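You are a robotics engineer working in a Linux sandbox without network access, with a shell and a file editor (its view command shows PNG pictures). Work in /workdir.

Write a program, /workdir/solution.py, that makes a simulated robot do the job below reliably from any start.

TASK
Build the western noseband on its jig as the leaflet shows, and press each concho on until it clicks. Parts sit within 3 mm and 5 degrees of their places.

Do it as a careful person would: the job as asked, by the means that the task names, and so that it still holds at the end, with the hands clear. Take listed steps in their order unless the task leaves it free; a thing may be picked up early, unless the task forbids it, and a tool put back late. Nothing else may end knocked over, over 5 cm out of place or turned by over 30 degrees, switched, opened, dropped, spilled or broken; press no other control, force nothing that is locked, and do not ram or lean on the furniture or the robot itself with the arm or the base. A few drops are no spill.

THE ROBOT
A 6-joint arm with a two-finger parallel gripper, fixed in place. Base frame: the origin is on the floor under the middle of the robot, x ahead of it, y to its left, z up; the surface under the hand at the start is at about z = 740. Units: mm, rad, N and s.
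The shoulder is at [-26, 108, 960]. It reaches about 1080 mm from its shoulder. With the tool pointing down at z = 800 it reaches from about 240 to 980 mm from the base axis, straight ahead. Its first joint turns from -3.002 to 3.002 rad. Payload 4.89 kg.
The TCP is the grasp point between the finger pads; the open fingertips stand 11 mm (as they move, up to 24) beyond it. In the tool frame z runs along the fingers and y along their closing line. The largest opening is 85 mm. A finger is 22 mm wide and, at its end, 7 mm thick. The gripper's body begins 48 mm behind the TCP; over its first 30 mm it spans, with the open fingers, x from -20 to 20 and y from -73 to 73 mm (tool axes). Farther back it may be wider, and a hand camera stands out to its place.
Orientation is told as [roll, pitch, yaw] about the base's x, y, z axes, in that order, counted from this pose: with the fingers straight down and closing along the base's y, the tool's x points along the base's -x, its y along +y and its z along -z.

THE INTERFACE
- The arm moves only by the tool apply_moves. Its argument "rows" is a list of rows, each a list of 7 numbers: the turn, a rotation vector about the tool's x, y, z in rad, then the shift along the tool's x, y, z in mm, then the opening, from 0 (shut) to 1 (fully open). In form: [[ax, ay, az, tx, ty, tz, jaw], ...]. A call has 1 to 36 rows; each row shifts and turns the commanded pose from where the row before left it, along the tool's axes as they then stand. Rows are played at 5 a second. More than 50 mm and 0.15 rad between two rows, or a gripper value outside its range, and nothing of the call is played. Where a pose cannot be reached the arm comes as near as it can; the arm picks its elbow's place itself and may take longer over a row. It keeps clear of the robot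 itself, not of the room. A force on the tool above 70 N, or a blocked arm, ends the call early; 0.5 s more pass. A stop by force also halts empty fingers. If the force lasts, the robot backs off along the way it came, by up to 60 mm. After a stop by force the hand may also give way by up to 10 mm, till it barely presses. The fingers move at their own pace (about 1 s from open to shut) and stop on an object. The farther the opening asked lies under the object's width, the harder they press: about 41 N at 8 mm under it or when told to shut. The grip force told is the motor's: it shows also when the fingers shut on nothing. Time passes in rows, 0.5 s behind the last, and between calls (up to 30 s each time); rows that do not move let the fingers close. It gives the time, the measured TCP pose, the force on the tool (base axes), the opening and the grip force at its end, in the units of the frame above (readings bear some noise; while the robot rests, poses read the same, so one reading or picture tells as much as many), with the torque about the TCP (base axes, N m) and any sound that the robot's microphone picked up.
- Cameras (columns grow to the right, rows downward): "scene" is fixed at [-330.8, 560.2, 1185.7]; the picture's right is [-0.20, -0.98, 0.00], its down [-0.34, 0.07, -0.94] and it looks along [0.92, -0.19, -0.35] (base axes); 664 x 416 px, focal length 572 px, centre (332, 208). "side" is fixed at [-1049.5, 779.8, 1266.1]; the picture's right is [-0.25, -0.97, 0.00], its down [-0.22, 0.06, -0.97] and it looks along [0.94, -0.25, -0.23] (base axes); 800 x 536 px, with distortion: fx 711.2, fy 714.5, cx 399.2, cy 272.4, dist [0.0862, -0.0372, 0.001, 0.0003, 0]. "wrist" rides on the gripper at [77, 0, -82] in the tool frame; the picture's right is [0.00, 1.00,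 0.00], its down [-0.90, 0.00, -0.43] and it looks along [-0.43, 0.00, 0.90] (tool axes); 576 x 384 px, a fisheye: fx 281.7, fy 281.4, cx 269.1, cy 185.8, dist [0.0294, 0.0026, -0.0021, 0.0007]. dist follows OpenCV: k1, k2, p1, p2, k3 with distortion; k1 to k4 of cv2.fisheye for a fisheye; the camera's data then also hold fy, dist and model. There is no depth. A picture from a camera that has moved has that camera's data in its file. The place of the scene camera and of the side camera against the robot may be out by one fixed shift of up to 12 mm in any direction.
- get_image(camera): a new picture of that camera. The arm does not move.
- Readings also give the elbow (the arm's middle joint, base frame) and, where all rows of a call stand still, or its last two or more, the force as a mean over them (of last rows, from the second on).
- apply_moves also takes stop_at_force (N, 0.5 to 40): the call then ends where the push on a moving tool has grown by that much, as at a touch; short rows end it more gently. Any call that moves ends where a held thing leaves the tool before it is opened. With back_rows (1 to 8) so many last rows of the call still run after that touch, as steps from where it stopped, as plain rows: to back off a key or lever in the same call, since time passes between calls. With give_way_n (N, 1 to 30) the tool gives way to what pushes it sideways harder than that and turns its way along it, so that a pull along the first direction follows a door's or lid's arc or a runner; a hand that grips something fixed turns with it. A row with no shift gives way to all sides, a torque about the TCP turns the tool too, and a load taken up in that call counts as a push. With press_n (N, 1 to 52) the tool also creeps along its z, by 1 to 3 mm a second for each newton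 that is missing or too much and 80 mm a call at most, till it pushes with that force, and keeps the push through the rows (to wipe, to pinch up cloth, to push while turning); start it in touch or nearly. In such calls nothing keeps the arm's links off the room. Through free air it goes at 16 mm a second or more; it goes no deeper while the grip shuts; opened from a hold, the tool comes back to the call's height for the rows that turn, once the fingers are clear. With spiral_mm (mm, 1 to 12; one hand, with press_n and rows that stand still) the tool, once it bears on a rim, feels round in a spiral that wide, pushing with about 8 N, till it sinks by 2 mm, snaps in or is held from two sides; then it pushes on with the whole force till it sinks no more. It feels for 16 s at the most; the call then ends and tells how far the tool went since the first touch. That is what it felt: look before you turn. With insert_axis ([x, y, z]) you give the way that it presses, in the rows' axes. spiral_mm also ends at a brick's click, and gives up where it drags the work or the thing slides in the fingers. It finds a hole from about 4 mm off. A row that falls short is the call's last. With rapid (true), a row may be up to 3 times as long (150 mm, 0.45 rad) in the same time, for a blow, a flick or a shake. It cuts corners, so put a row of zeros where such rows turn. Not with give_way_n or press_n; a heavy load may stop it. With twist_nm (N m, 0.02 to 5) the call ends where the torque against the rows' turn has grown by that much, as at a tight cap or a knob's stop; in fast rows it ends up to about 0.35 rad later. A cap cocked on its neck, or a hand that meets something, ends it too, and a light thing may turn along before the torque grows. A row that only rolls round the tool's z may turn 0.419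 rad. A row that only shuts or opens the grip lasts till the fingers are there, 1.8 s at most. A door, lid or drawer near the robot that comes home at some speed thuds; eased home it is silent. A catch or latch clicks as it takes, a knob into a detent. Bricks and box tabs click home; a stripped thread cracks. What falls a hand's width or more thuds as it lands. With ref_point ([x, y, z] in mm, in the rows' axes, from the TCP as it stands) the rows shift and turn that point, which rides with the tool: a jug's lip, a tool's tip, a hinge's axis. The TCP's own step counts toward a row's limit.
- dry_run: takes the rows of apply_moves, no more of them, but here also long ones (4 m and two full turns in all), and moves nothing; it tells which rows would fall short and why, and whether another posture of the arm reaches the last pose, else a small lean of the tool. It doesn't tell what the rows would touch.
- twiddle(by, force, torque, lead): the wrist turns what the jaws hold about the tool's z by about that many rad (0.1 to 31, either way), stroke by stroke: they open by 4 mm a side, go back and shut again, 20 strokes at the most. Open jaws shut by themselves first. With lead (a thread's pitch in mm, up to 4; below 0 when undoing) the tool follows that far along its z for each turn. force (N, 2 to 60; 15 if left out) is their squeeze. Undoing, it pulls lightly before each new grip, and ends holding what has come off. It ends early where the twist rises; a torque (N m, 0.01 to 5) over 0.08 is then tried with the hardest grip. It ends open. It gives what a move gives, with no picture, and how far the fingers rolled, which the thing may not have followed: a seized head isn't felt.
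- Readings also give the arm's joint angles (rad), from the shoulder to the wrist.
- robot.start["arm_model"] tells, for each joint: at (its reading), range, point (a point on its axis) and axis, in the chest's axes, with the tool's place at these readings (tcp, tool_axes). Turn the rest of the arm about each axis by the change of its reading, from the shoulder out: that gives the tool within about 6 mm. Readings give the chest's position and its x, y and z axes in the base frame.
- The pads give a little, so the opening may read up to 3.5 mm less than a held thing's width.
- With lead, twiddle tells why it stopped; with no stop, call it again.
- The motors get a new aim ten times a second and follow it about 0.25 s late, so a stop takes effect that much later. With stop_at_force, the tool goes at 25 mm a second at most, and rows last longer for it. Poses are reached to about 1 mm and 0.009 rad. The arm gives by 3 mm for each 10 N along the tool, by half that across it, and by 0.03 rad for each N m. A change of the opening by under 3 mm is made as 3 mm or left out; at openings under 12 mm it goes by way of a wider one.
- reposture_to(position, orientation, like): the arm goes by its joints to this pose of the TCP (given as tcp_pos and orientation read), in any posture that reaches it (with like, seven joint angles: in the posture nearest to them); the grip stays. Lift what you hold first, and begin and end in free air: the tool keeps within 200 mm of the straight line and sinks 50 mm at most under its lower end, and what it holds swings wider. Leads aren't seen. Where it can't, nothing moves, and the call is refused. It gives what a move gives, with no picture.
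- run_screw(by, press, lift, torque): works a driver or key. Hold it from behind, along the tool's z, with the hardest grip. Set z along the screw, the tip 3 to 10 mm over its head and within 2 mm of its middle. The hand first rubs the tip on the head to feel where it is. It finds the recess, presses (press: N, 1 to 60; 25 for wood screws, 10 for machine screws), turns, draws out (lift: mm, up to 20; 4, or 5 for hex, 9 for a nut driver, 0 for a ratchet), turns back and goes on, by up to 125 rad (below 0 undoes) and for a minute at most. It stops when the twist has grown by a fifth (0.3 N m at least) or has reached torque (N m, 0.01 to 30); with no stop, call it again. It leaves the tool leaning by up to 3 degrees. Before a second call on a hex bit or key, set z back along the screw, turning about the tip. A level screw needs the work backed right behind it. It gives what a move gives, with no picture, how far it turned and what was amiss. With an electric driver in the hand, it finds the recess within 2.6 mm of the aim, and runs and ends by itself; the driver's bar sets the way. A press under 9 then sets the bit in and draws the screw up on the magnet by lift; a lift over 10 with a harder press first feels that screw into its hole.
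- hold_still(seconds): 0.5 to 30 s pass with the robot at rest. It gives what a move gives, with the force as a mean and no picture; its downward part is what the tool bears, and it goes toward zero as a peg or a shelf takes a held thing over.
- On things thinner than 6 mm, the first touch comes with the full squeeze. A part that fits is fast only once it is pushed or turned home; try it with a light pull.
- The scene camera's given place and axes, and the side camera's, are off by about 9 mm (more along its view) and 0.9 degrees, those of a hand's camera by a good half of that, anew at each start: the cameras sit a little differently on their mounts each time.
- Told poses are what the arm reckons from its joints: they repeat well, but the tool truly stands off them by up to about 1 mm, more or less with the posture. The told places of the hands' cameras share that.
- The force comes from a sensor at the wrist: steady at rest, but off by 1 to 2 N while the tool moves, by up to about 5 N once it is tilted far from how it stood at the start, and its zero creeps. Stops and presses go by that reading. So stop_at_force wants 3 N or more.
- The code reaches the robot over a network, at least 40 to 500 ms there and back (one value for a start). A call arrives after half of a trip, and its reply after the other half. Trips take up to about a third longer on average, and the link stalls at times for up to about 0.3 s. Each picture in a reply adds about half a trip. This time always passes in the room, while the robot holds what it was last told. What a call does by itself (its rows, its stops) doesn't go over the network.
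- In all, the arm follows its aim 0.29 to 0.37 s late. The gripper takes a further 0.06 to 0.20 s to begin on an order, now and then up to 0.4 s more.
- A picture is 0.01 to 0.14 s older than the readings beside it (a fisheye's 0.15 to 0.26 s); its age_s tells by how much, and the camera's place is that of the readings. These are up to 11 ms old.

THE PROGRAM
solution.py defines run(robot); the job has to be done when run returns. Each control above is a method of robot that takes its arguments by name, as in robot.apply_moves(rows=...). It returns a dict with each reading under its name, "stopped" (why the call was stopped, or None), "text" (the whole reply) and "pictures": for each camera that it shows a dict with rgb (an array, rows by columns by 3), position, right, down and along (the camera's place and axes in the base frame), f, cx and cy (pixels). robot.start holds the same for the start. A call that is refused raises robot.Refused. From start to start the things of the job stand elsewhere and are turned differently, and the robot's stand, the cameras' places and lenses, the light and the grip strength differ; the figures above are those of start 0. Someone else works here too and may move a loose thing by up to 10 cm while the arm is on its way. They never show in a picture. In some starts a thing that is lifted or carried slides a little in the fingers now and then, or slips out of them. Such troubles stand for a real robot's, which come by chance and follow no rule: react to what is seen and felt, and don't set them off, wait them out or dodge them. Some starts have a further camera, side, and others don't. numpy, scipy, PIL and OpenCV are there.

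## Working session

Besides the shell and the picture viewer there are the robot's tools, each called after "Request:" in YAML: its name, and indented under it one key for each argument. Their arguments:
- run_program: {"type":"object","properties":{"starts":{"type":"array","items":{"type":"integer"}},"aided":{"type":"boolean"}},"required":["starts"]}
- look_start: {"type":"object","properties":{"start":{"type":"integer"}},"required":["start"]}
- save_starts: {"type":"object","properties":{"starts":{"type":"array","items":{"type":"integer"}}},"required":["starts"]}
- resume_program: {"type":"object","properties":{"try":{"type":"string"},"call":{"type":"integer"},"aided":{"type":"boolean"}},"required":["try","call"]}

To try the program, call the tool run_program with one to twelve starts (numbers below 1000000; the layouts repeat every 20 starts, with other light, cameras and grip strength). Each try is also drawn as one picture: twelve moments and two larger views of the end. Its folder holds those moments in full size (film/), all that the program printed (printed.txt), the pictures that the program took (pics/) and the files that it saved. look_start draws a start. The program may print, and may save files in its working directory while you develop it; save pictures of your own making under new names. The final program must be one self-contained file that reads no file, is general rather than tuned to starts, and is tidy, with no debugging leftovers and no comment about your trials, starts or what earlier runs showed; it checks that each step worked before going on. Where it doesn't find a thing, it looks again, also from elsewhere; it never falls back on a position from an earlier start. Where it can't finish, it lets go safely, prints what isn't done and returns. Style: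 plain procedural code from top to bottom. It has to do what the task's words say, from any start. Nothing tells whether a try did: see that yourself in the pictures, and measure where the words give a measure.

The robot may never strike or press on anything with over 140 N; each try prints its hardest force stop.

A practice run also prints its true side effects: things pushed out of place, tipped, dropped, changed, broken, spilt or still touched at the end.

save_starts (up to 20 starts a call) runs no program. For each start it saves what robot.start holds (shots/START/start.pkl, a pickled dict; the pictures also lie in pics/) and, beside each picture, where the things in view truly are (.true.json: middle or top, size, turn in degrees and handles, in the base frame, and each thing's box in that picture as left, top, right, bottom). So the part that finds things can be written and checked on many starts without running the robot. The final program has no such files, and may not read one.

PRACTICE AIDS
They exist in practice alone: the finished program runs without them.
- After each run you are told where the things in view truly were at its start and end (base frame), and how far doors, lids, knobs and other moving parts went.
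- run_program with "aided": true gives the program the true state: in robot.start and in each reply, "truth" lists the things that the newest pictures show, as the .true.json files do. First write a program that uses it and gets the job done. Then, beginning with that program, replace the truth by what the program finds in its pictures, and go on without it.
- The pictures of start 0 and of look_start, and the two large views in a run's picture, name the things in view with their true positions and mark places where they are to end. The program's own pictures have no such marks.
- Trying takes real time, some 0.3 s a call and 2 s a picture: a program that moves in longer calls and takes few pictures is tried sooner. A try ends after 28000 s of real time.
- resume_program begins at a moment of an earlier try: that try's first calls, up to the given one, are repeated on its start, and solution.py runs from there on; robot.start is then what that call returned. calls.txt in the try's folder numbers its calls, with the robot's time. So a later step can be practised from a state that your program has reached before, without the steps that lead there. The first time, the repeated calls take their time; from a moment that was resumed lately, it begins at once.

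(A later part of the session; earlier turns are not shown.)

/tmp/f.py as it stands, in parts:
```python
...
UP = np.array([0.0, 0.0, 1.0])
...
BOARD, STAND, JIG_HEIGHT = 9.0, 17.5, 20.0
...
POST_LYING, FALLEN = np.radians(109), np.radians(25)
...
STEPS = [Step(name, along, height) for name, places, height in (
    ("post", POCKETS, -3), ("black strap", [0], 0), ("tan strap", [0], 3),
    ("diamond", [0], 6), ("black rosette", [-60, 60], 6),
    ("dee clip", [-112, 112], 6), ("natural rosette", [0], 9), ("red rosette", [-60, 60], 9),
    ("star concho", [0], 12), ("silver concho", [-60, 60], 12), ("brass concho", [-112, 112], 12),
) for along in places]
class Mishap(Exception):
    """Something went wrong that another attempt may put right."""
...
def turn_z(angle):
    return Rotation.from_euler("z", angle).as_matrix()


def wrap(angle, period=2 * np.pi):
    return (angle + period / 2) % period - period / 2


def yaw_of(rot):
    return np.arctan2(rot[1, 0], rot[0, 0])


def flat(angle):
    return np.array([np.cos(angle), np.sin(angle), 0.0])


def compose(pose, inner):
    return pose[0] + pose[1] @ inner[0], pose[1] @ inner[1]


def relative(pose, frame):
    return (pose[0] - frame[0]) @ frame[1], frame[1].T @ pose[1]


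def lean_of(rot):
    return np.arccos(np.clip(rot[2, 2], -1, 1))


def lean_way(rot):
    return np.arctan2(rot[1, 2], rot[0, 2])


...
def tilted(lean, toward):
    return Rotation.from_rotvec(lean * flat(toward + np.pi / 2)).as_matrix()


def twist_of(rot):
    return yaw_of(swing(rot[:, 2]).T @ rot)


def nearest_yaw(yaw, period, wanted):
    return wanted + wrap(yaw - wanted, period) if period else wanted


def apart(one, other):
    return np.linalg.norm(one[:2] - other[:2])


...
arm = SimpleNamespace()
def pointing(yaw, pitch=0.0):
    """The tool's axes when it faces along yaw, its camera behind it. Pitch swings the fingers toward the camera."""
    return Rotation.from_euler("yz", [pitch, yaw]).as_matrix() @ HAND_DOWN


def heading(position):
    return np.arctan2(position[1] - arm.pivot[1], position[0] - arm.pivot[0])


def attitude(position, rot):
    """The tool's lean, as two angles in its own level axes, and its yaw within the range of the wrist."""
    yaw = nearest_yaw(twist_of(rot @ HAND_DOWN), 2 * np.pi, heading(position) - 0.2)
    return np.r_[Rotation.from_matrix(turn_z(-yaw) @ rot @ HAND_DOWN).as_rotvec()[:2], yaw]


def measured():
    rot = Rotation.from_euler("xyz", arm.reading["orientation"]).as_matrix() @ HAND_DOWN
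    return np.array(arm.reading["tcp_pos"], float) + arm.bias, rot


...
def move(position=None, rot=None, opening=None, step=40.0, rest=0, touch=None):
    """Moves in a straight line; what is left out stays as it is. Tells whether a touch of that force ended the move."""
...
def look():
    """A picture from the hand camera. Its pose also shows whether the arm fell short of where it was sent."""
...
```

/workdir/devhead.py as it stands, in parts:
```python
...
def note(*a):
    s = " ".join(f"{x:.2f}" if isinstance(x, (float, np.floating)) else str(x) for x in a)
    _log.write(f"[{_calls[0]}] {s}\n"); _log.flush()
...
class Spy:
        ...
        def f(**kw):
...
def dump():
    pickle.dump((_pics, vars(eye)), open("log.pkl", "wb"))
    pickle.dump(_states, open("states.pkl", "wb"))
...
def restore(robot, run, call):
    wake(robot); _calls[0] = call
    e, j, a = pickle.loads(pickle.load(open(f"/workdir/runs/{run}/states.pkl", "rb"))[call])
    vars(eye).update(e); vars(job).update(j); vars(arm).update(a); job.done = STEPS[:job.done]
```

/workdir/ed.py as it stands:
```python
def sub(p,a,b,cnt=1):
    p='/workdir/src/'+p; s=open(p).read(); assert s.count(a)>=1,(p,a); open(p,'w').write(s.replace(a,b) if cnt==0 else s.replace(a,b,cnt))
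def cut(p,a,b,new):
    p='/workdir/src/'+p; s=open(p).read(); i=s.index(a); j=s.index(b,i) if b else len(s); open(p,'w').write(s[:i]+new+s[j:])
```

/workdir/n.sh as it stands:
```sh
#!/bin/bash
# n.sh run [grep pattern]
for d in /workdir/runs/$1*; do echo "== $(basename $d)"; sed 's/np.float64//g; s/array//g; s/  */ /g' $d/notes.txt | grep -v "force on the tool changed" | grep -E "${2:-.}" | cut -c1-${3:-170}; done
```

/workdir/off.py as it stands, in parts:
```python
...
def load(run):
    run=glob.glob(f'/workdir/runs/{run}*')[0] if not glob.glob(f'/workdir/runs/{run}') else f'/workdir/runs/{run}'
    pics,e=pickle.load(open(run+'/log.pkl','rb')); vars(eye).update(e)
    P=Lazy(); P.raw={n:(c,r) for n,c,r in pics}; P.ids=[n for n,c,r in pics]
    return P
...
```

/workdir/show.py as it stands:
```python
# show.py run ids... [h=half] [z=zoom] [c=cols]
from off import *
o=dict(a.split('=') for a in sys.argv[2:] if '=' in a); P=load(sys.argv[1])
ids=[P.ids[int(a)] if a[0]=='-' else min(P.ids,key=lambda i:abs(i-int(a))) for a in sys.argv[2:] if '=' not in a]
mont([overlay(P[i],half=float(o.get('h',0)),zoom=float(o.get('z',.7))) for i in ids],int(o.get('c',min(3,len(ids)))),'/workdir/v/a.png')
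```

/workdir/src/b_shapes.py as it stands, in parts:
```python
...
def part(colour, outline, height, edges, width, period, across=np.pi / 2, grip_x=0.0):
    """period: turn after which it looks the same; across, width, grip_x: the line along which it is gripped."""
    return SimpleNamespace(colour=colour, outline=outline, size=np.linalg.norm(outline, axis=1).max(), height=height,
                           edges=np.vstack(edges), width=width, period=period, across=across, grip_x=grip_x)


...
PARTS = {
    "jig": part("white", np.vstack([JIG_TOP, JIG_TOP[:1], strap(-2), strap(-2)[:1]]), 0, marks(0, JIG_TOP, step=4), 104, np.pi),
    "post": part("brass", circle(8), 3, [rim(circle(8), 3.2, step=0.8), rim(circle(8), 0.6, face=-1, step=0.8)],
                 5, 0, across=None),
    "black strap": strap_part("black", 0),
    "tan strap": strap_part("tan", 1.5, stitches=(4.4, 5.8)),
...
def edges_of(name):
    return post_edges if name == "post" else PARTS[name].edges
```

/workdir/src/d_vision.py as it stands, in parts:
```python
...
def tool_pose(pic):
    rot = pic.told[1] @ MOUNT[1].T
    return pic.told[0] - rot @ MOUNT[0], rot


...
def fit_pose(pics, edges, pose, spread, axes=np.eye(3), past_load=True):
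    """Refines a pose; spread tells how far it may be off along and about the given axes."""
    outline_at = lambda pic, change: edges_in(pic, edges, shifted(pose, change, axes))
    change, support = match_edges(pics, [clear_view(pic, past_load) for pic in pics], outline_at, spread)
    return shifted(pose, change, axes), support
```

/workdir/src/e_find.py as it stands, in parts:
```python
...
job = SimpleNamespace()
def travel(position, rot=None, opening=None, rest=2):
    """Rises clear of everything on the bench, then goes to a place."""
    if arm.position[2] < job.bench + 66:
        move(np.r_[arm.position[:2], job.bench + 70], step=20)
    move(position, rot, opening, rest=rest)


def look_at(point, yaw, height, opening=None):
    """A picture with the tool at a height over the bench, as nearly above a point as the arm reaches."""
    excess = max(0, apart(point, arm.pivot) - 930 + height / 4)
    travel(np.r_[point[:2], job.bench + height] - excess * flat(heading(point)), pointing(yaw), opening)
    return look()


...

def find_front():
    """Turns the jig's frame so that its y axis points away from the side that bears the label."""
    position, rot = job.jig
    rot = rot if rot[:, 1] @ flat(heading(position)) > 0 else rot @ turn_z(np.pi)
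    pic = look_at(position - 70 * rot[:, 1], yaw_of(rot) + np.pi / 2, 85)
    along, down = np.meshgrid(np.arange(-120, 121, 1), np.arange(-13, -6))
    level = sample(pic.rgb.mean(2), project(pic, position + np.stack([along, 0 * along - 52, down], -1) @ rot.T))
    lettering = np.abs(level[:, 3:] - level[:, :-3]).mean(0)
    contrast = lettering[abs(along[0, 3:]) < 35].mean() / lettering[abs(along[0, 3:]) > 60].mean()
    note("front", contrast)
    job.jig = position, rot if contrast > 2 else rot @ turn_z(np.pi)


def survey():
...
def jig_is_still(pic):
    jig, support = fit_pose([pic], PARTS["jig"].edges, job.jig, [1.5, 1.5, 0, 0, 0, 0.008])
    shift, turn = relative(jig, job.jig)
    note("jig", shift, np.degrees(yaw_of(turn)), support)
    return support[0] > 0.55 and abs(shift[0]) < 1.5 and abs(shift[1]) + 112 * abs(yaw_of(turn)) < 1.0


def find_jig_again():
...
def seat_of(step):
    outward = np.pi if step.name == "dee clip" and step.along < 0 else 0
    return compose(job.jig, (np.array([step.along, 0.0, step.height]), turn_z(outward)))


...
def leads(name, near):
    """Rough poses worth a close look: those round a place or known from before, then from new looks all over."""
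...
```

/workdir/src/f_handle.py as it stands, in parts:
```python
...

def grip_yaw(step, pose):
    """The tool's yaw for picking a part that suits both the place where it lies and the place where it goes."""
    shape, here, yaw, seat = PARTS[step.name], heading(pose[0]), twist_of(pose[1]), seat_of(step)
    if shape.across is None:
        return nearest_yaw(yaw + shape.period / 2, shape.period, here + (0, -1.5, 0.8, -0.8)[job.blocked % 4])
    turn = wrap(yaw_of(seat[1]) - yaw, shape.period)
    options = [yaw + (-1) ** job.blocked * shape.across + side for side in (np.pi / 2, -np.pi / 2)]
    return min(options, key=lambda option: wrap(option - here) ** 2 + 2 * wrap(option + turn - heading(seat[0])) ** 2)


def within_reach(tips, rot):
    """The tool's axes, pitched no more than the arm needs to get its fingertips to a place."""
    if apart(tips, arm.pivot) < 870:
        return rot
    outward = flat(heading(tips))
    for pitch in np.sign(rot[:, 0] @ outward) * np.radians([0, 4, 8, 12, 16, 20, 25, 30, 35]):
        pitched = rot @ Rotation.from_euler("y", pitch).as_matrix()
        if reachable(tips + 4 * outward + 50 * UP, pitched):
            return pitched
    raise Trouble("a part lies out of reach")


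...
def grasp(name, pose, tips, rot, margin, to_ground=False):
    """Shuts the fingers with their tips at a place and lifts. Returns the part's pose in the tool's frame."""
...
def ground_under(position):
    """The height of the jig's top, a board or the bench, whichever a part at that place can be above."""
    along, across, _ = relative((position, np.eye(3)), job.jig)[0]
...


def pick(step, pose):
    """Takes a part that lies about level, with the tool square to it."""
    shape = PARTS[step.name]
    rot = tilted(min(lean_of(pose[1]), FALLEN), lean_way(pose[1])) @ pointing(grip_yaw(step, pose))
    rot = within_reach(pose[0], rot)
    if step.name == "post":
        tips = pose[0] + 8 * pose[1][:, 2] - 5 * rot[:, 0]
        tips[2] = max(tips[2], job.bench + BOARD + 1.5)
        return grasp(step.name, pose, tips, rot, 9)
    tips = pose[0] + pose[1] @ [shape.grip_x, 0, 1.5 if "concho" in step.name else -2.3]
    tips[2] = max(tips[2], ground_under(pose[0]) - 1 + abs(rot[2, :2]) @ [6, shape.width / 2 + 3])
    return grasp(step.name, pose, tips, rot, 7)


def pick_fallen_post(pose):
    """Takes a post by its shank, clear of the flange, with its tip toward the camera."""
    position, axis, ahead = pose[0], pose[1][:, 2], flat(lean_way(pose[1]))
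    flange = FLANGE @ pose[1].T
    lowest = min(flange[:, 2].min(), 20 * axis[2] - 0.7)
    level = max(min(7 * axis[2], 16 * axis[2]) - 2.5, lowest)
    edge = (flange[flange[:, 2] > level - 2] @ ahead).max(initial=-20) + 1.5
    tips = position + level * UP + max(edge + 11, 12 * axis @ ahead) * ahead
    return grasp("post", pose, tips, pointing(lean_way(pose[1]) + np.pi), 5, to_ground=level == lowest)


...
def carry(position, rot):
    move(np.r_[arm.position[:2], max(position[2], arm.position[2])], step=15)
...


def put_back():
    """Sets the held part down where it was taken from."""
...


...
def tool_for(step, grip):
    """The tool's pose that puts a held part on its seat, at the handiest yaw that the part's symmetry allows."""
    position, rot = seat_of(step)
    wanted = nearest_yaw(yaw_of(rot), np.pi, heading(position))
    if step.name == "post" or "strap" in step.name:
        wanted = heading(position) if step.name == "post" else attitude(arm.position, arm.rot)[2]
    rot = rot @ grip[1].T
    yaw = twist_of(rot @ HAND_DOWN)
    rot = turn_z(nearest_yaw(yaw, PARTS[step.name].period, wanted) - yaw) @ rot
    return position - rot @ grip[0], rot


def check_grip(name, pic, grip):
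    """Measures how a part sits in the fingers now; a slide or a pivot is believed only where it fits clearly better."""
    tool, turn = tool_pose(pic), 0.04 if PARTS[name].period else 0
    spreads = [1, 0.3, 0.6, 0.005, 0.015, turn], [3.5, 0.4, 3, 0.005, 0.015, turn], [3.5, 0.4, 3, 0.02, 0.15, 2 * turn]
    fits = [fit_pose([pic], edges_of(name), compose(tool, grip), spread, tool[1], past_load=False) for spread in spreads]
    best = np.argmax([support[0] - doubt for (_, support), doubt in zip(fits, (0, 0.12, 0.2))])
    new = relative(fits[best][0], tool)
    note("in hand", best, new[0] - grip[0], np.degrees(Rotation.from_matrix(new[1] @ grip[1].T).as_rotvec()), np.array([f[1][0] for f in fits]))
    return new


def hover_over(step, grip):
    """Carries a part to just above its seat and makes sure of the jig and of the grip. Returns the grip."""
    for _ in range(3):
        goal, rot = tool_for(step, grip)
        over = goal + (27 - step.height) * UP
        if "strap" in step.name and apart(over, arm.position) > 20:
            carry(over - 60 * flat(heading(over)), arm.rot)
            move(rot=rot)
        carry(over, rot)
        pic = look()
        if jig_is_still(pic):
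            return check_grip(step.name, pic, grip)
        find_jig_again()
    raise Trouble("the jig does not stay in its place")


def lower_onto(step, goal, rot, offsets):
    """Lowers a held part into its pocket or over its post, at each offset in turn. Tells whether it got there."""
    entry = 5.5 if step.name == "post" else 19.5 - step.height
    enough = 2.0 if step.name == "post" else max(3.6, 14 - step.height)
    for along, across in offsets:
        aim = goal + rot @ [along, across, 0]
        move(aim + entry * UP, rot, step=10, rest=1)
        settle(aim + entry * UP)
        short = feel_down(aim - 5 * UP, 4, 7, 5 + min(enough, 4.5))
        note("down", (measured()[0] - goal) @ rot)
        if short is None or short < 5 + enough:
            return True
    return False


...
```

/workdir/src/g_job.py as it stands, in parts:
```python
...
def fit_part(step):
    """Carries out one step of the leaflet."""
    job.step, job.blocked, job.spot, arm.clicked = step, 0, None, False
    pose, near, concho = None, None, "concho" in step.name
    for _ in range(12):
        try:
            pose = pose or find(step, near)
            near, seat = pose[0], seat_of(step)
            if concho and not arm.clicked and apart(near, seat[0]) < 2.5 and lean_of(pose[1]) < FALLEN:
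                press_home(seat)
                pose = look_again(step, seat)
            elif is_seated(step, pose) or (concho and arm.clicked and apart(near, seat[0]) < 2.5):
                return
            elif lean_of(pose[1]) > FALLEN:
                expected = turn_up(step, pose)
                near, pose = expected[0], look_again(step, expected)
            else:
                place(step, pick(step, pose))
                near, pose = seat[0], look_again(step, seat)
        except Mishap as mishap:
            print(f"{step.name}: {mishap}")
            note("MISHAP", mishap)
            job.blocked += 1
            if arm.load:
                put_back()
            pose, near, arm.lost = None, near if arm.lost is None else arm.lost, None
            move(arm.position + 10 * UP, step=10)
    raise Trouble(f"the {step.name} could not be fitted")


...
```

Request:
run_program:
  starts: [61,68,72,73,74,75]

```text
start 61: the program ran to its end; ended at 1069 s after 527 calls; force stops 0; side effects: none; picture: runs/021_start61/film.png
truly, at the start (base frame, mm): noseband jig middle [605.0, 562.0, 750.0], turned -45.0 degrees; rivet post middle [201.0, 691.0, 750.0], turned 1.0 degrees; rivet post middle [245.0, 786.0, 759.0], turned -67.0 degrees; rivet post middle [311.0, 693.0, 759.0], turned -60.0 degrees; rivet post middle [332.0, 611.0, 759.0], turned -108.0 degrees; rivet post middle [380.0, 615.0, 759.0], turned -180.0 degrees; black backing strap middle [448.0, 837.0, 760.0], turned -45.0 degrees; tan stitched strap middle [888.0, 367.0, 760.0], turned -48.0 degrees; turquoise diamond middle [824.0, 310.0, 759.0], turned -48.0 degrees; black rosette middle [322.0, 841.0, 759.0], turned -45.0 degrees; black rosette middle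 [759.0, 383.0, 759.0], turned -48.0 degrees; red rosette middle [387.0, 776.0, 759.0], turned -45.0 degrees; red rosette middle [889.0, 237.0, 759.0], turned -48.0 degrees; natural rosette middle [452.0, 711.0, 759.0], turned -45.0 degrees; dee clip middle [295.0, 757.0, 761.0], turned -45.0 degrees; dee clip middle [373.0, 679.0, 761.0], turned -45.0 degrees
truly, at the end (base frame, mm): noseband jig middle [605.0, 562.0, 750.0], turned -45.0 degrees; rivet post middle [526.0, 641.0, 767.0], turned -22.0 degrees; rivet post middle [562.0, 604.0, 767.0], turned -94.0 degrees; rivet post middle [605.0, 562.0, 767.0], turned -83.0 degrees; rivet post middle [648.0, 520.0, 767.0], turned -132.0 degrees; rivet post middle [684.0, 483.0, 767.0], turned 156.0 degrees; black backing strap middle [604.0, 562.0, 762.0], turned -45.0 degrees; tan stitched strap middle [605.0, 562.0, 765.0], turned -45.0 degrees; turquoise diamond middle [604.0, 563.0, 768.0], turned -45.0 degrees; black rosette middle [647.0, 520.0, 768.0], turned -144.0 degrees; black rosette middle [562.0, 604.0, 768.0], turned 54.0 degrees; red rosette middle [562.0, 604.0, 771.0], turned 35.0 degrees; red rosette middle [647.0, 520.0, 771.0], turned -126.0 degrees; natural rosette middle [605.0, 563.0, 771.0], turned 35.0 degrees; dee clip middle [695.0, 473.0, 770.0], turned -44.0 degrees; dee clip middle [515.0, 652.0, 770.0], turned 134.0 degrees
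The noseband is complete.

start 68: the program ran to its end; ended at 958 s after 574 calls; force stops 0; side effects: none; picture: runs/021_start68/film.png
truly, at the start (base frame, mm): noseband jig middle [661.0, 483.0, 750.0], turned 46.0 degrees; rivet post middle [260.0, 624.0, 745.0], turned -47.0 degrees; rivet post middle [201.0, 691.0, 750.0], turned 57.0 degrees; rivet post middle [285.0, 708.0, 759.0], turned -153.0 degrees; rivet post middle [288.0, 605.0, 750.0], turned 52.0 degrees; rivet post middle [394.0, 541.0, 759.0], turned 23.0 degrees; black backing strap middle [483.0, 801.0, 760.0], turned -45.0 degrees; tan stitched strap middle [917.0, 335.0, 760.0], turned -43.0 degrees; turquoise diamond middle [858.0, 273.0, 759.0], turned -43.0 degrees; black rosette middle [357.0, 805.0, 759.0], turned -45.0 degrees; black rosette middle [787.0, 340.0, 759.0], turned -43.0 degrees; red rosette middle [422.0, 740.0, 759.0], turned -45.0 degrees; red rosette middle [929.0, 205.0, 759.0], turned -43.0 degrees; natural rosette middle [487.0, 675.0, 759.0], turned -45.0 degrees; dee clip middle [330.0, 722.0, 761.0], turned -45.0 degrees; dee clip middle [408.0, 644.0, 761.0], turned -45.0 degrees
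truly, at the end (base frame, mm): noseband jig middle [661.0, 483.0, 750.0], turned 46.0 degrees; rivet post middle [662.0, 483.0, 767.0], turned -146.0 degrees; rivet post middle [584.0, 403.0, 767.0], turned 12.0 degrees; rivet post middle [620.0, 440.0, 767.0], turned 171.0 degrees; rivet post middle [704.0, 526.0, 767.0], turned 26.0 degrees; rivet post middle [740.0, 563.0, 767.0], turned 8.0 degrees; black backing strap middle [662.0, 483.0, 762.0], turned -134.0 degrees; tan stitched strap middle [662.0, 484.0, 765.0], turned 46.0 degrees; turquoise diamond middle [662.0, 483.0, 768.0], turned 45.0 degrees; black rosette middle [704.0, 527.0, 768.0], turned -73.0 degrees; black rosette middle [621.0, 440.0, 768.0], turned -34.0 degrees; red rosette middle [704.0, 526.0, 771.0], turned -74.0 degrees; red rosette middle [620.0, 440.0, 771.0], turned -13.0 degrees; natural rosette middle [662.0, 483.0, 771.0], turned -73.0 degrees; dee clip middle [751.0, 574.0, 770.0], turned 46.0 degrees; dee clip middle [574.0, 392.0, 770.0], turned -135.0 degrees
The noseband is complete.

start 72: the program ran to its end; ended at 1094 s after 583 calls; force stops 0; side effects: none; picture: runs/021_start72/film.png
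truly, at the start (base frame, mm): noseband jig middle [553.0, 499.0, 750.0], turned -125.0 degrees; rivet post middle [139.0, 673.0, 745.0], turned -49.0 degrees; rivet post middle [219.0, 638.0, 759.0], turned 51.0 degrees; rivet post middle [373.0, 588.0, 759.0], turned -161.0 degrees; rivet post middle [218.0, 709.0, 759.0], turned -53.0 degrees; rivet post middle [234.0, 580.0, 745.0], turned -165.0 degrees; black backing strap middle [412.0, 801.0, 760.0], turned -45.0 degrees; tan stitched strap middle [841.0, 337.0, 760.0], turned -47.0 degrees; turquoise diamond middle [777.0, 279.0, 759.0], turned -47.0 degrees; black rosette middle [286.0, 805.0, 759.0], turned -45.0 degrees; black rosette middle [711.0, 351.0, 759.0], turned -47.0 degrees; red rosette middle [351.0, 740.0, 759.0], turned -45.0 degrees; red rosette middle [844.0, 207.0, 759.0], turned -47.0 degrees; natural rosette middle [416.0, 675.0, 759.0], turned -45.0 degrees; dee clip middle [260.0, 722.0, 761.0], turned -45.0 degrees; dee clip middle [337.0, 644.0, 761.0], turned -45.0 degrees
truly, at the end (base frame, mm): noseband jig middle [553.0, 499.0, 750.0], turned -125.0 degrees; rivet post middle [618.0, 591.0, 767.0], turned -136.0 degrees; rivet post middle [553.0, 499.0, 767.0], turned 21.0 degrees; rivet post middle [489.0, 408.0, 767.0], turned 179.0 degrees; rivet post middle [588.0, 549.0, 767.0], turned -90.0 degrees; rivet post middle [519.0, 450.0, 767.0], turned -45.0 degrees; black backing strap middle [553.0, 500.0, 762.0], turned -125.0 degrees; tan stitched strap middle [554.0, 499.0, 765.0], turned -125.0 degrees; turquoise diamond middle [554.0, 499.0, 768.0], turned -125.0 degrees; black rosette middle [519.0, 450.0, 768.0], turned -44.0 degrees; black rosette middle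 [588.0, 549.0, 768.0], turned -26.0 degrees; red rosette middle [519.0, 451.0, 771.0], turned -44.0 degrees; red rosette middle [588.0, 549.0, 771.0], turned -25.0 degrees; natural rosette middle [554.0, 499.0, 771.0], turned -44.0 degrees; dee clip middle [480.0, 395.0, 770.0], turned -126.0 degrees; dee clip middle [626.0, 604.0, 770.0], turned 55.0 degrees
The noseband is complete.

start 73: the program ran to its end; ended at 1107 s after 553 calls; force stops 0; side effects: none; picture: runs/021_start73/film.png
truly, at the start (base frame, mm): noseband jig middle [543.0, 371.0, 750.0], turned -133.0 degrees; rivet post middle [161.0, 617.0, 759.0], turned 104.0 degrees; rivet post middle [233.0, 477.0, 759.0], turned -115.0 degrees; rivet post middle [166.0, 509.0, 745.0], turned 124.0 degrees; rivet post middle [141.0, 539.0, 750.0], turned -178.0 degrees; rivet post middle [194.0, 578.0, 759.0], turned -91.0 degrees; black backing strap middle [377.0, 695.0, 760.0], turned -45.0 degrees; tan stitched strap middle [778.0, 258.0, 760.0], turned -47.0 degrees; turquoise diamond middle [715.0, 199.0, 759.0], turned -47.0 degrees; black rosette middle [251.0, 699.0, 759.0], turned -45.0 degrees; black rosette middle [648.0, 270.0, 759.0], turned -47.0 degrees; red rosette middle [316.0, 634.0, 759.0], turned -45.0 degrees; red rosette middle [782.0, 127.0, 759.0], turned -47.0 degrees; natural rosette middle [381.0, 569.0, 759.0], turned -45.0 degrees; dee clip middle [224.0, 616.0, 761.0], turned -45.0 degrees; dee clip middle [302.0, 538.0, 761.0], turned -45.0 degrees
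truly, at the end (base frame, mm): noseband jig middle [543.0, 371.0, 750.0], turned -133.0 degrees; rivet post middle [584.0, 415.0, 767.0], turned 62.0 degrees; rivet post middle [468.0, 288.0, 767.0], turned -148.0 degrees; rivet post middle [544.0, 371.0, 767.0], turned 58.0 degrees; rivet post middle [619.0, 453.0, 767.0], turned 138.0 degrees; rivet post middle [503.0, 327.0, 767.0], turned -132.0 degrees; black backing strap middle [543.0, 370.0, 762.0], turned -133.0 degrees; tan stitched strap middle [544.0, 371.0, 765.0], turned -133.0 degrees; turquoise diamond middle [544.0, 371.0, 768.0], turned -132.0 degrees; black rosette middle [503.0, 327.0, 768.0], turned -51.0 degrees; black rosette middle [584.0, 415.0, 768.0], turned -35.0 degrees; red rosette middle [584.0, 415.0, 771.0], turned -51.0 degrees; red rosette middle [503.0, 327.0, 771.0], turned 9.0 degrees; natural rosette middle [544.0, 370.0, 771.0], turned -51.0 degrees; dee clip middle [458.0, 277.0, 770.0], turned -132.0 degrees; dee clip middle [629.0, 465.0, 770.0], turned 49.0 degrees
The noseband is complete.

start 74: the program ran to its end; ended at 1232 s after 648 calls; force stops 0; side effects: none; picture: runs/021_start74/film.png
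truly, at the start (base frame, mm): noseband jig middle [569.0, 456.0, 750.0], turned -45.0 degrees; rivet post middle [202.0, 694.0, 759.0], turned 152.0 degrees; rivet post middle [185.0, 619.0, 759.0], turned -9.0 degrees; rivet post middle [284.0, 598.0, 759.0], turned -106.0 degrees; rivet post middle [213.0, 538.0, 750.0], turned -33.0 degrees; rivet post middle [327.0, 513.0, 759.0], turned -157.0 degrees; black backing strap middle [412.0, 730.0, 760.0], turned -45.0 degrees; tan stitched strap middle [859.0, 266.0, 760.0], turned -47.0 degrees; turquoise diamond middle [795.0, 208.0, 759.0], turned -47.0 degrees; black rosette middle [286.0, 735.0, 759.0], turned -45.0 degrees; black rosette middle [729.0, 280.0, 759.0], turned -47.0 degrees; red rosette middle [351.0, 670.0, 759.0], turned -45.0 degrees; red rosette middle [862.0, 135.0, 759.0], turned -47.0 degrees; natural rosette middle [416.0, 605.0, 759.0], turned -45.0 degrees; dee clip middle [260.0, 651.0, 761.0], turned -45.0 degrees; dee clip middle [337.0, 573.0, 761.0], turned -45.0 degrees
truly, at the end (base frame, mm): noseband jig middle [569.0, 456.0, 750.0], turned -45.0 degrees; rivet post middle [527.0, 499.0, 767.0], turned -148.0 degrees; rivet post middle [491.0, 535.0, 767.0], turned -35.0 degrees; rivet post middle [612.0, 414.0, 767.0], turned -37.0 degrees; rivet post middle [570.0, 456.0, 767.0], turned -65.0 degrees; rivet post middle [649.0, 377.0, 767.0], turned 171.0 degrees; black backing strap middle [569.0, 456.0, 762.0], turned -45.0 degrees; tan stitched strap middle [570.0, 456.0, 765.0], turned -45.0 degrees; turquoise diamond middle [570.0, 456.0, 768.0], turned 135.0 degrees; black rosette middle [612.0, 414.0, 768.0], turned -84.0 degrees; black rosette middle [527.0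, 499.0, 768.0], turned 56.0 degrees; red rosette middle [527.0, 499.0, 771.0], turned 35.0 degrees; red rosette middle [612.0, 413.0, 771.0], turned -106.0 degrees; natural rosette middle [570.0, 456.0, 771.0], turned -143.0 degrees; dee clip middle [479.0, 546.0, 770.0], turned 136.0 degrees; dee clip middle [659.0, 366.0, 770.0], turned -45.0 degrees
post: the part slipped out of the fingers
post: the part slipped out of the fingers
tan strap: the part slipped out of the fingers
black rosette: the part does not go onto its seat
The noseband is complete.

start 75: the program ran to its end; ended at 714 s after 391 calls; force stops 0; side effects: none; picture: runs/021_start75/film.png
truly, at the start (base frame, mm): noseband jig middle [564.0, 404.0, 750.0], turned -135.0 degrees; rivet post middle [153.0, 711.0, 759.0], turned 115.0 degrees; rivet post middle [95.0, 659.0, 752.0], turned -43.0 degrees; rivet post middle [245.0, 566.0, 759.0], turned -125.0 degrees; rivet post middle [336.0, 535.0, 759.0], turned 127.0 degrees; rivet post middle [247.0, 629.0, 759.0], turned 26.0 degrees; black backing strap middle [377.0, 766.0, 760.0], turned -45.0 degrees; tan stitched strap middle [806.0, 307.0, 760.0], turned -45.0 degrees; turquoise diamond middle [746.0, 246.0, 759.0], turned -45.0 degrees; black rosette middle [251.0, 770.0, 759.0], turned -45.0 degrees; black rosette middle [676.0, 315.0, 759.0], turned -45.0 degrees; red rosette middle [316.0, 705.0, 759.0], turned -45.0 degrees; red rosette middle [815.0, 177.0, 759.0], turned -45.0 degrees; natural rosette middle [381.0, 640.0, 759.0], turned -45.0 degrees; dee clip middle [224.0, 686.0, 761.0], turned -45.0 degrees; dee clip middle [302.0, 609.0, 761.0], turned -45.0 degrees
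truly, at the end (base frame, mm): noseband jig middle [538.0, 380.0, 750.0], turned -135.0 degrees; rivet post middle [579.0, 422.0, 767.0], turned 79.0 degrees; rivet post middle [616.0, 459.0, 767.0], turned -146.0 degrees; rivet post middle [495.0, 337.0, 767.0], turned -158.0 degrees; rivet post middle [458.0, 300.0, 767.0], turned 101.0 degrees; rivet post middle [537.0, 380.0, 767.0], turned -33.0 degrees; black backing strap middle [536.0, 380.0, 762.0], turned 45.0 degrees; tan stitched strap middle [506.0, 354.0, 774.0], turned 136.0 degrees; turquoise diamond middle [746.0, 246.0, 759.0], turned -45.0 degrees; black rosette middle [251.0, 770.0, 759.0], turned -45.0 degrees; black rosette middle [676.0, 315.0, 759.0], turned -45.0 degrees; red rosette middle [316.0, 705.0, 759.0], turned -45.0 degrees; red rosette middle [815.0, 177.0, 759.0], turned -45.0 degrees; natural rosette middle [381.0, 640.0, 759.0], turned -45.0 degrees; dee clip middle [224.0, 686.0, 761.0], turned -45.0 degrees; dee clip middle [302.0, 609.0, 761.0], turned -45.0 degrees
tan strap: the part slipped out of the fingers
tan strap: the fingers missed the part
tan strap: the fingers missed the part
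tan strap: the fingers missed the part
tan strap: the fingers missed the part
tan strap: the fingers missed the part
tan strap: the fingers missed the part
tan strap: the fingers missed the part
tan strap: the fingers missed the part
tan strap: the fingers missed the part
tan strap: the fingers missed the part
tan strap: the fingers missed the part
Stopped: the tan strap could not be fitted. Not done: tan strap, diamond, black rosette, black rosette, dee clip, dee clip, natural rosette, red rosette, red rosette, star concho, silver concho, silver concho, brass concho, brass concho
```

```bash
cd /workdir; ./n.sh 021_start75 . 180 | awk -F'[][]' '$2>=20 && $2<=70' | grep -vE "felt|gripped|down" ; echo ...; ./n.sh 021_start75 . 180 | awk -F'[][]' '$2>=195 && $2<=285' | grep -v "post check"
```

```text
[30] calibration 0.17 [ 0.62 -3.46 -2.13] [0.93 0.86 0.9 0.9 0.92 0.89 0.88]
[32] front 18.23
[32] ---- Step(name='post', along=-112, height=-3)
[32] candidates post [(0.9, 632, 256), (0.87, 682, 117), (0.77, 101, 658), (0.77, 245, 565), (0.76, 337, 536), (0.74, 249, 630), (0.63, 156, 712)]
[36] examine post (([101.61, 663.06, 745.8 ]), (2.1), (43.7)) 0.76 1.00
[44] clear spot [200.44 632.31 745.16] 42.84 True
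[53] stand [-0.53 0.23 -1.7 ] [0.0, 0.5, 0.4]
[60] examine post (([200.17, 632.37, 749.98]), (0.0), (0.0)) 0.73 1.00
[68] jig [-0.19 -0.61 0. ] 0.02 [0.95]
[68] in hand 0 [0.28 0. 0.02] [0. 0.09 0. ] [0.61 0.62 0.6 ]
...
[196] felt 6.02 [-0.5, -0.2, 1.2]
[196] down [ 0.32 0.05 -1.02]
[202] examine black strap (([564.26, 404.29, 761.2 ]), (44.7), (0.0)) 0.85 0.99
[202] seated? [ 0.14 -0.12 0.54] 0.22 0.00
[202] ---- Step(name='tan strap', along=0, height=3)
[202] candidates tan strap [(0.77, 812, 304)]
[206] examine tan strap (([806.75, 307.37, 759.56]), (134.4), (0.0)) 0.66 1.00
[210] gripped tan strap [807.27 307.55 772.83] o[0.002, 0.0, 2.344] F[-0.5, -0.5, 0.7] w71.0/43.1 [806.75 307.37 773. ] None
[214] ! [517.87 366.45 800.73] o[0.0, -0.002, -0.932] F[0.1, -0.2, -0.4] w38.8/1.1 ['stopped in row 26: the held thing left the tool; the commanded pose is now the measured one']
[214] MISHAP the part slipped out of the fingers
[219] candidates tan strap [(0.79, 535, 387), (0.26, 606, 267), (0.25, 464, 507)]
[223] examine tan strap (([532.78, 383.49, 772.57]), (131.1), (12.8)) 0.65 1.00
[227] gripped tan strap [536.93 386.54 787.47] o[0.218, -0.005, 2.29] F[4.2, 2.4, 3.4] w75.2/43.8 [535.06 385.4 785.68] None
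[228] MISHAP the fingers missed the part
[234] candidates tan strap [(0.81, 535, 382), (0.26, 463, 502)]
[238] examine tan strap (([532.32, 383.23, 773.13]), (130.8), (12.0)) 0.72 1.00
[242] gripped tan strap [536.49 386.48 787.4 ] o[0.204, 0.003, 2.288] F[4.5, 3.2, 0.4] w75.2/43.4 [534.4 385.1 786.27] None
[243] MISHAP the fingers missed the part
[249] candidates tan strap [(0.81, 530, 385), (0.26, 602, 265)]
[253] examine tan strap (([531.85, 385.86, 766.51]), (131.3), (10.3)) 0.56 1.00
[257] gripped tan strap [535.21 387.81 785.41] o[0.168, -0.024, 2.292] F[0.3, -0.7, 6.9] w75.2/43.5 [533.91 387.11 782.15] None
[258] MISHAP the fingers missed the part
[264] candidates tan strap [(0.81, 534, 384), (0.26, 605, 264), (0.25, 463, 504)]
[268] examine tan strap (([532.82, 382.83, 772.32]), (130.2), (12.8)) 0.63 1.00
[272] gripped tan strap [537.05 386.41 786.76] o[0.216, -0.007, 2.278] F[4.0, 3.4, 2.4] w75.2/44.0 [535.16 384.68 785.42] None
[273] MISHAP the fingers missed the part
[279] candidates tan strap [(0.81, 535, 381), (0.26, 464, 501)]
[283] examine tan strap (([533.01, 383.52, 770.31]), (130.7), (12.2)) 0.61 1.00
```

```bash
cd /workdir && python3 show.py 021_start75 216 218 221 223 z=0.85 c=2;  ./n.sh 021_start75 'gripped' 120 | tail -7
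```

```text
[287] gripped tan strap [536.59 386.19 786.79] o[0.206, -0.017, 2.282] F[0.4, 0.3, 5.9] w75.2/43.5 [535.32 385.17 783.44
[303] gripped tan strap [540.22 387.16 789.85] o[0.255, 0.0, 2.281] F[9.4, 8.0, 7.8] w5.6/41.7 [535.97 384.92 785.7 ] No
[320] gripped tan strap [511.35 361.15 786.74] o[-0.199, 0.003, -0.759] F[4.5, 4.3, 0.3] w75.2/43.5 [510.69 359.34 785.6
[337] gripped tan strap [512.8 361.1 788.41] o[-0.236, 0.004, -0.77] F[5.0, 4.9, 4.7] w74.9/44.0 [509.81 358.96 785.89] 
[354] gripped tan strap [511.45 360.47 785.73] o[-0.187, -0.03, -0.768] F[2.4, 4.0, 6.7] w75.2/44.0 [510.87 359.34 783.0
[372] gripped tan strap [512.91 360.85 787.67] o[-0.23, 0.002, -0.775] F[5.7, 5.4, 2.5] w75.2/43.5 [509.96 358.67 786.22
[387] gripped tan strap [511.33 361.03 785.97] o[-0.184, 0.017, -0.768] F[-0.1, -0.9, 7.1] w75.2/43.4 [510.31 360.21 782
```

View /workdir/v/a.png

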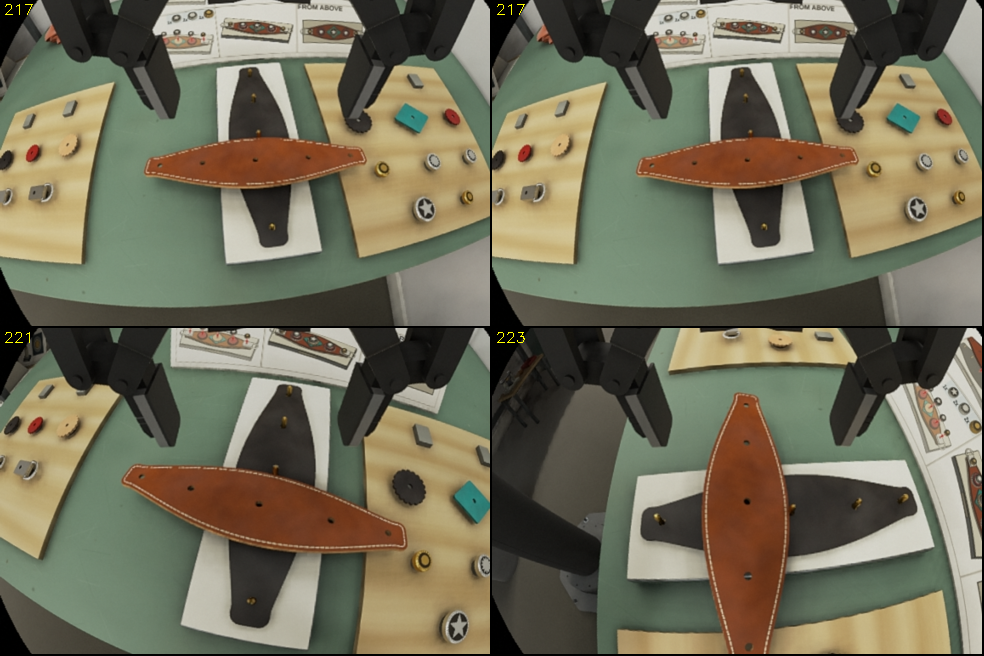

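```bash
cd /workdir && ./n.sh 021_start74 . 170 | grep -B42 -A16 "does not go" | grep -vE "felt|resync|\] jig" | cut -c1-150; ./n.sh 02 'left the tool' 130
```

```text
[275] candidates black rosette [(0.76, 728, 279), (0.7, 286, 731), (0.63, 487, 653), (0.62, 338, 804), (0.42, 164, 872), (0.42, 299, 386), (0.41, 359,
[279] examine black rosette (([729.93, 279.82, 756.47]), (12.4), (0.0)) 0.76 1.00
[285] gripped black rosette [729.69 280.26 776.7 ] o[-0.003, 0.0, 0.396] F[-0.4, 0.1, 0.4] w41.2/28.9 [729.93 279.82 776.17] None
[289] in hand 0 [ 0.23 0.07 -0.04] [-0.09 -0.19 5.47] [0.78 0.78 0.8 ]
[294] down [-0.16 -0.81 -2.48]
[300] examine black rosette (([527.36, 498.55, 765.91]), (-24.5), (0.0)) 0.78 1.00
[300] seated? [-0.21 0.33 0. ] 0.47 0.00
[300] ---- Step(name='black rosette', along=60, height=6)
[304] examine black rosette (([287.17, 734.46, 756.35]), (15.0), (0.0)) 0.78 1.00
[309] gripped black rosette [287.16 734.63 776.04] o[-0.005, 0.002, 1.131] F[-0.1, 0.1, 0.9] w41.2/29.2 [287.17 734.46 776.05] None
[313] in hand 1 [ 0.24 0.04 -9.49] [ 0.01 -0.58 -4.61] [0.09 0.81 0.79]
[319] down [ -0.18 1.13 -12.35]
[322] in hand 1 [ 0.12 0.06 -9.34] [ 0.01 -0.62 -4.64] [0.09 0.81 0.79]
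[328] down [ -0.38 0.42 -12.23]
[332] down [ 1.77 0.2 -12.01]
[336] down [ -1.69 -0.05 -12.15]
[339] in hand 1 [ 0.26 0.05 -9.5 ] [ 0.02 -0.55 -4.63] [0.08 0.8 0.77]
[343] down [ -0.02 1.62 -12.5 ]
[349] down [ 0.25 -1.34 -12.38]
[352] down [ 2.93 -0.31 -12.36]
[355] down [ -2.99 -0.07 -12.43]
[355] MISHAP the part does not go onto its seat
[365] candidates black rosette [(0.8, 288, 733), (0.42, 128, 848), (0.42, 151, 870), (0.34, 117, 821), (0.3, 139, 899)]
[369] examine black rosette (([287.6 , 734.04, 756.03]), (0.3), (0.0)) 0.74 1.00
[373] gripped black rosette [287.75 734.15 775.86] o[-0.002, -0.004, -0.166] F[-0.5, 0.1, 3.5] w42.0/29.8 [287.6 734.04 775.73] None
[377] in hand 0 [ 0.04 0.04 -0.01] [-0.02 -0.13 0.38] [0.8 0.8 0.81]
[381] down [-0.5 0.02 -2.53]
[387] examine black rosette (([611.95, 413.43, 765.7 ]), (-44.3), (0.0)) 0.76 1.00
[387] seated? [-0.21 -0.17 -0.21] 0.63 0.00
[387] ---- Step(name='dee clip', along=-112, height=6)
[387] candidates dee clip [(0.9, 249, 661), (0.87, 327, 583), (0.7, 733, 284), (0.69, 294, 733), (0.66, 356, 793), (0.66, 491, 648), (0.61, 665, 148),
[391] examine dee clip (([249.77, 661.85, 757.41]), (-45.6), (0.0)) 0.57 0.67
[398] gripped dee clip [251.03 661.08 779.13] o[-0.005, 0.003, 2.342] F[0.4, 0.3, 1.0] w22.0/29.8 [251.17 660.42 778.85] None
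[402] in hand 0 [-0.05 -0.03 0.01] [-0.01 -0.17 0.2 ] [0.64 0.64 0.65]
== 020_start61
== 020_start65
== 020_start66
[189] ! [487.27 655.49 800.95] o[-0.002, 0.005, 2.358] F[0.4, -0.4, 0.4] w16.3/1.5 ['stopped in row 6: the held thing left the too
[204] ! [476.09 695.55 785.75] o[-0.154, 0.045, 2.367] F[-1.2, -1.6, 14.9] w21.1/34.1 ['stopped in row 1: the held thing left the 
[208] ! [472.99 692.75 802.55] o[-0.089, 0.054, 2.37] F[-0.2, -0.1, -0.6] w32.8/0.0 ['stopped in row 2: the held thing left the to
[252] ! [784.15 346.07 800.96] o[0.002, -0.002, -0.777] F[0.7, 0.4, -0.2] w21.1/1.1 ['stopped in row 5: the held thing left the to
== 020_start68
== 020_start69
== 020_start71
== 021_start61
== 021_start68
== 021_start72
== 021_start73
== 021_start74
[65] ! [351.09 610.17 820.32] o[0.004, 0.002, 1.12] F[0.1, 0.2, 0.3] w0.0/24.0 ['stopped in row 9: the held thing left the tool; t
[128] ! [550.75 454.22 818.62] o[0.003, 0.002, 0.761] F[0.6, -0.5, 0.8] w0.0/24.8 ['stopped in row 15: the held thing left the too
[220] ! [852.72 268.81 799.4 ] o[-0.004, 0.002, -0.838] F[0.3, -0.4, 0.7] w2.8/0.8 ['stopped in row 1: the held thing left the too
== 021_start75
[214] ! [517.87 366.45 800.73] o[0.0, -0.002, -0.932] F[0.1, -0.2, -0.4] w38.8/1.1 ['stopped in row 26: the held thing left the to
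```

```bash
cd /workdir && python3 - <<'EOF'
from ed import *
cut('f_handle.py','def grip_yaw','def within_reach','''# Other ways to try when a grip is blocked: a turn for a round part, a shift along the part for the rest.
GRIP_VARIANTS = ((0, 0), (-1.5, 9), (0.8, -9), (-0.8, 17), (0.4, -17), (-1.15, 0))


def grip_yaw(step, pose, variant=0):
    """The tool's yaw for picking a part that suits both the place where it lies and the place where it goes."""
    shape, here, yaw, seat = PARTS[step.name], heading(pose[0]), twist_of(pose[1]), seat_of(step)
    if shape.across is None:
        wanted = lean_way(pose[1]) + np.pi if lean_of(pose[1]) > 0.3 else here
        return nearest_yaw(yaw + shape.period / 2, shape.period, wanted + GRIP_VARIANTS[variant][0])
    turn = wrap(yaw_of(seat[1]) - yaw, shape.period)
    options = [yaw + (-1) ** variant * shape.across + side for side in (np.pi / 2, -np.pi / 2)]
    return min(options, key=lambda option: wrap(option - here) ** 2 + 2 * wrap(option + turn - heading(seat[0])) ** 2)


def grip_on(step, pose, variant):
    """Where the fingertips go for one way of gripping a part, and the tool's axes, about square to the part."""
    shape = PARTS[step.name]
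    rot = tilted(min(lean_of(pose[1]), FALLEN), lean_way(pose[1])) @ pointing(grip_yaw(step, pose, variant))
    if step.name == "post":
        return pose[0] + 8 * pose[1][:, 2] - 5 * rot[:, 0], rot
    shift = 0 if shape.across is None else GRIP_VARIANTS[variant][1] * min(1, shape.size / 100)
    return pose[0] + pose[1] @ [shape.grip_x, 0, 1.5 if "concho" in step.name else -2.3] + shift * rot[:, 0], rot


def posts_in_the_way(name, tips, rot):
    """By how much the open fingers would overlap the posts and conchos on the jig."""
    overlap, half = 0.0, PARTS[name].width / 2
    for step in job.done:
        if step.name == "post" or "concho" in step.name:
            radius = 2.5 if step.name == "post" else PARTS[step.name].size
            along, across, depth = (np.r_[seat_of(step)[0][:2], job.bench + JIG_HEIGHT + 17] - tips) @ rot
            if depth < 1 and half - radius - 3 < abs(across) < half + radius + 15:
                overlap += max(0, 13 + radius - abs(along))
    return overlap


''')
cut('f_handle.py','def pick(step','def pick_fallen_post','''def pick(step, pose):
    """Takes a part that lies about level."""
    variants = np.roll(np.arange(len(GRIP_VARIANTS)), -job.blocked)
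    tips, rot = min((grip_on(step, pose, variant) for variant in variants), key=lambda way: posts_in_the_way(step.name, *way))
    rot = within_reach(tips, rot)
    if step.name == "post":
        tips[2] = max(tips[2], job.bench + BOARD + 1.5)
        return grasp(step.name, pose, tips, rot, 9)
    tips[2] = max(tips[2], ground_under(pose[0]) - 1 + abs(rot[2, :2]) @ [6, PARTS[step.name].width / 2 + 3])
    return grasp(step.name, pose, tips, rot, 7)


''')
sub('f_handle.py',"(0, -1.5, 0.8, -0.8)[job.blocked % 4]","GRIP_VARIANTS[job.blocked % len(GRIP_VARIANTS)][0]")
sub('f_handle.py','''    wanted = nearest_yaw(yaw_of(rot), np.pi, heading(position))
    if step.name == "post" or "strap" in step.name:
        wanted = heading(position) if step.name == "post" else attitude(arm.position, arm.rot)[2]
''','''    wanted = heading(position) if step.name == "post" else nearest_yaw(yaw_of(rot), np.pi, heading(position))
    if "strap" in step.name:
        wanted = 0.75 * attitude(arm.position, arm.rot)[2] + 0.25 * heading(position)
''')
cut('f_handle.py','def check_grip','def lower_onto','''def check_grip(name, pic, grip):
    """Measures how a part sits in the fingers now; a slide or a pivot is believed only where it fits clearly better."""
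    tool, turn = tool_pose(pic), 0.04 if PARTS[name].period else 0
    spreads = [1, 0.3, 0.6, 0.005, 0.015, turn], [4.5, 0.4, 4, 0.005, 0.015, turn], [4.5, 0.4, 4, 0.02, 0.15, 2 * turn]
    fits = [fit_pose([pic], edges_of(name), compose(tool, grip), spread, tool[1], past_load=False) for spread in spreads]
    best = np.argmax([support[0] - doubt for (_, support), doubt in zip(fits, (0, 0.12, 0.2))])
    new = relative(fits[best][0], tool)
    note("in hand", best, new[0] - grip[0], np.degrees(Rotation.from_matrix(new[1] @ grip[1].T).as_rotvec()), np.array([f[1][0] for f in fits]))
    if fits[best][1][0] < 0.3 or new[0][2] < grip[0][2] - 4 or lean_of(new[1] @ grip[1].T) > FALLEN:
        raise Mishap("the part has slid too far in the fingers")
    return new


def hover_over(step, grip):
    """Carries a part to just above its seat and makes sure of the jig and of the grip. Returns the grip."""
    goal, rot = tool_for(step, grip)
    over = goal + (27 - step.height) * UP
    if "strap" in step.name and apart(over, arm.position) > 20:
        carry(over - 60 * flat(heading(over)), arm.rot)
        move(rot=rot)
    carry(over, rot)
    pic = look()
    if not jig_is_still(pic):
        put_back()
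        find_jig_again()
        raise Mishap("the jig was moved")
    return check_grip(step.name, pic, grip)


''')
sub('g_job.py',"            job.blocked += 1\n            if arm.load:\n                put_back()\n",
"            if arm.load:\n                put_back()\n            elif arm.lost is None:\n                job.blocked += 1\n")
sub('e_find.py','''    pic = look_at(position - 70 * rot[:, 1], yaw_of(rot) + np.pi / 2, 85)
''','''    pic = look_at(position - 70 * rot[:, 1], yaw_of(rot) + np.pi / 2, 85)
    if not jig_is_still(pic):
        return False
''')
sub('e_find.py','''    job.jig = position, rot if contrast > 2 else rot @ turn_z(np.pi)
''','''    job.jig = position, rot if contrast > 2 else rot @ turn_z(np.pi)
    return True
''')
sub('e_find.py','''away from the side that bears the label."""''','''away from the side with the label. Tells whether it could."""''')
sub('e_find.py','''            find_front()
            return
''','''            if find_front():
                return
''')
EOF
./n.sh 02 '\] jig ' 100 | grep -v == | sed 's/[][]/ /g' | awk '{a=($3<0?-$3:$3); b=($4<0?-$4:$4); c=($6<0?-$6:$6); print a, b+112*c*3.1416/180, $7}' | python3 -c "
import sys,numpy as np
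d=np.loadtxt(sys.stdin); print(len(d)); print(np.percentile(d,[0,1,50,99,100],axis=0).round(2))"
python3 -c "
import pickle
s=pickle.load(open('/workdir/runs/021_start75/states.pkl','rb')); print(list(s))"
cat > x6.py <<'EOF'
# resume: RUN, STATE call, CALL now; fits the next N steps
import json
RUN, STATE, CALL, N, NEAR = json.load(open("/workdir/x6.json"))
def run(robot):
    robot = Spy(robot)
    try:
        restore(robot, RUN, STATE); _calls[0] = CALL
        arm.position, arm.rot = measured(); arm.opening = arm.reading["gripper_width"]; arm.load = []
        job.pics = []
        job.leads[STEPS[len(job.done)].name] = []
        for step in STEPS[len(job.done):][:N]:
            note("----", step); fit_part(step); job.done.append(step)
        travel(np.r_[arm.position[:2], job.bench + 200])
    finally: dump()
EOF
echo '["021_start75", 202, 219, 1, null]' > x6.json; ./build.sh x6.py
```

```text
[32, 79, 101, 124, 148, 176, 202]
builtValueError: could not convert string to float: 'again'

The above exception was the direct cause of the following exception:

Traceback (most recent call last):
  File "<string>", line 3, in <module>
    d=np.loadtxt(sys.stdin); print(len(d)); print(np.percentile(d,[0,1,50,99,100],axis=0).round(2))
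ValueError: could not convert string 'again' to float64 at row 3, column 1.
```

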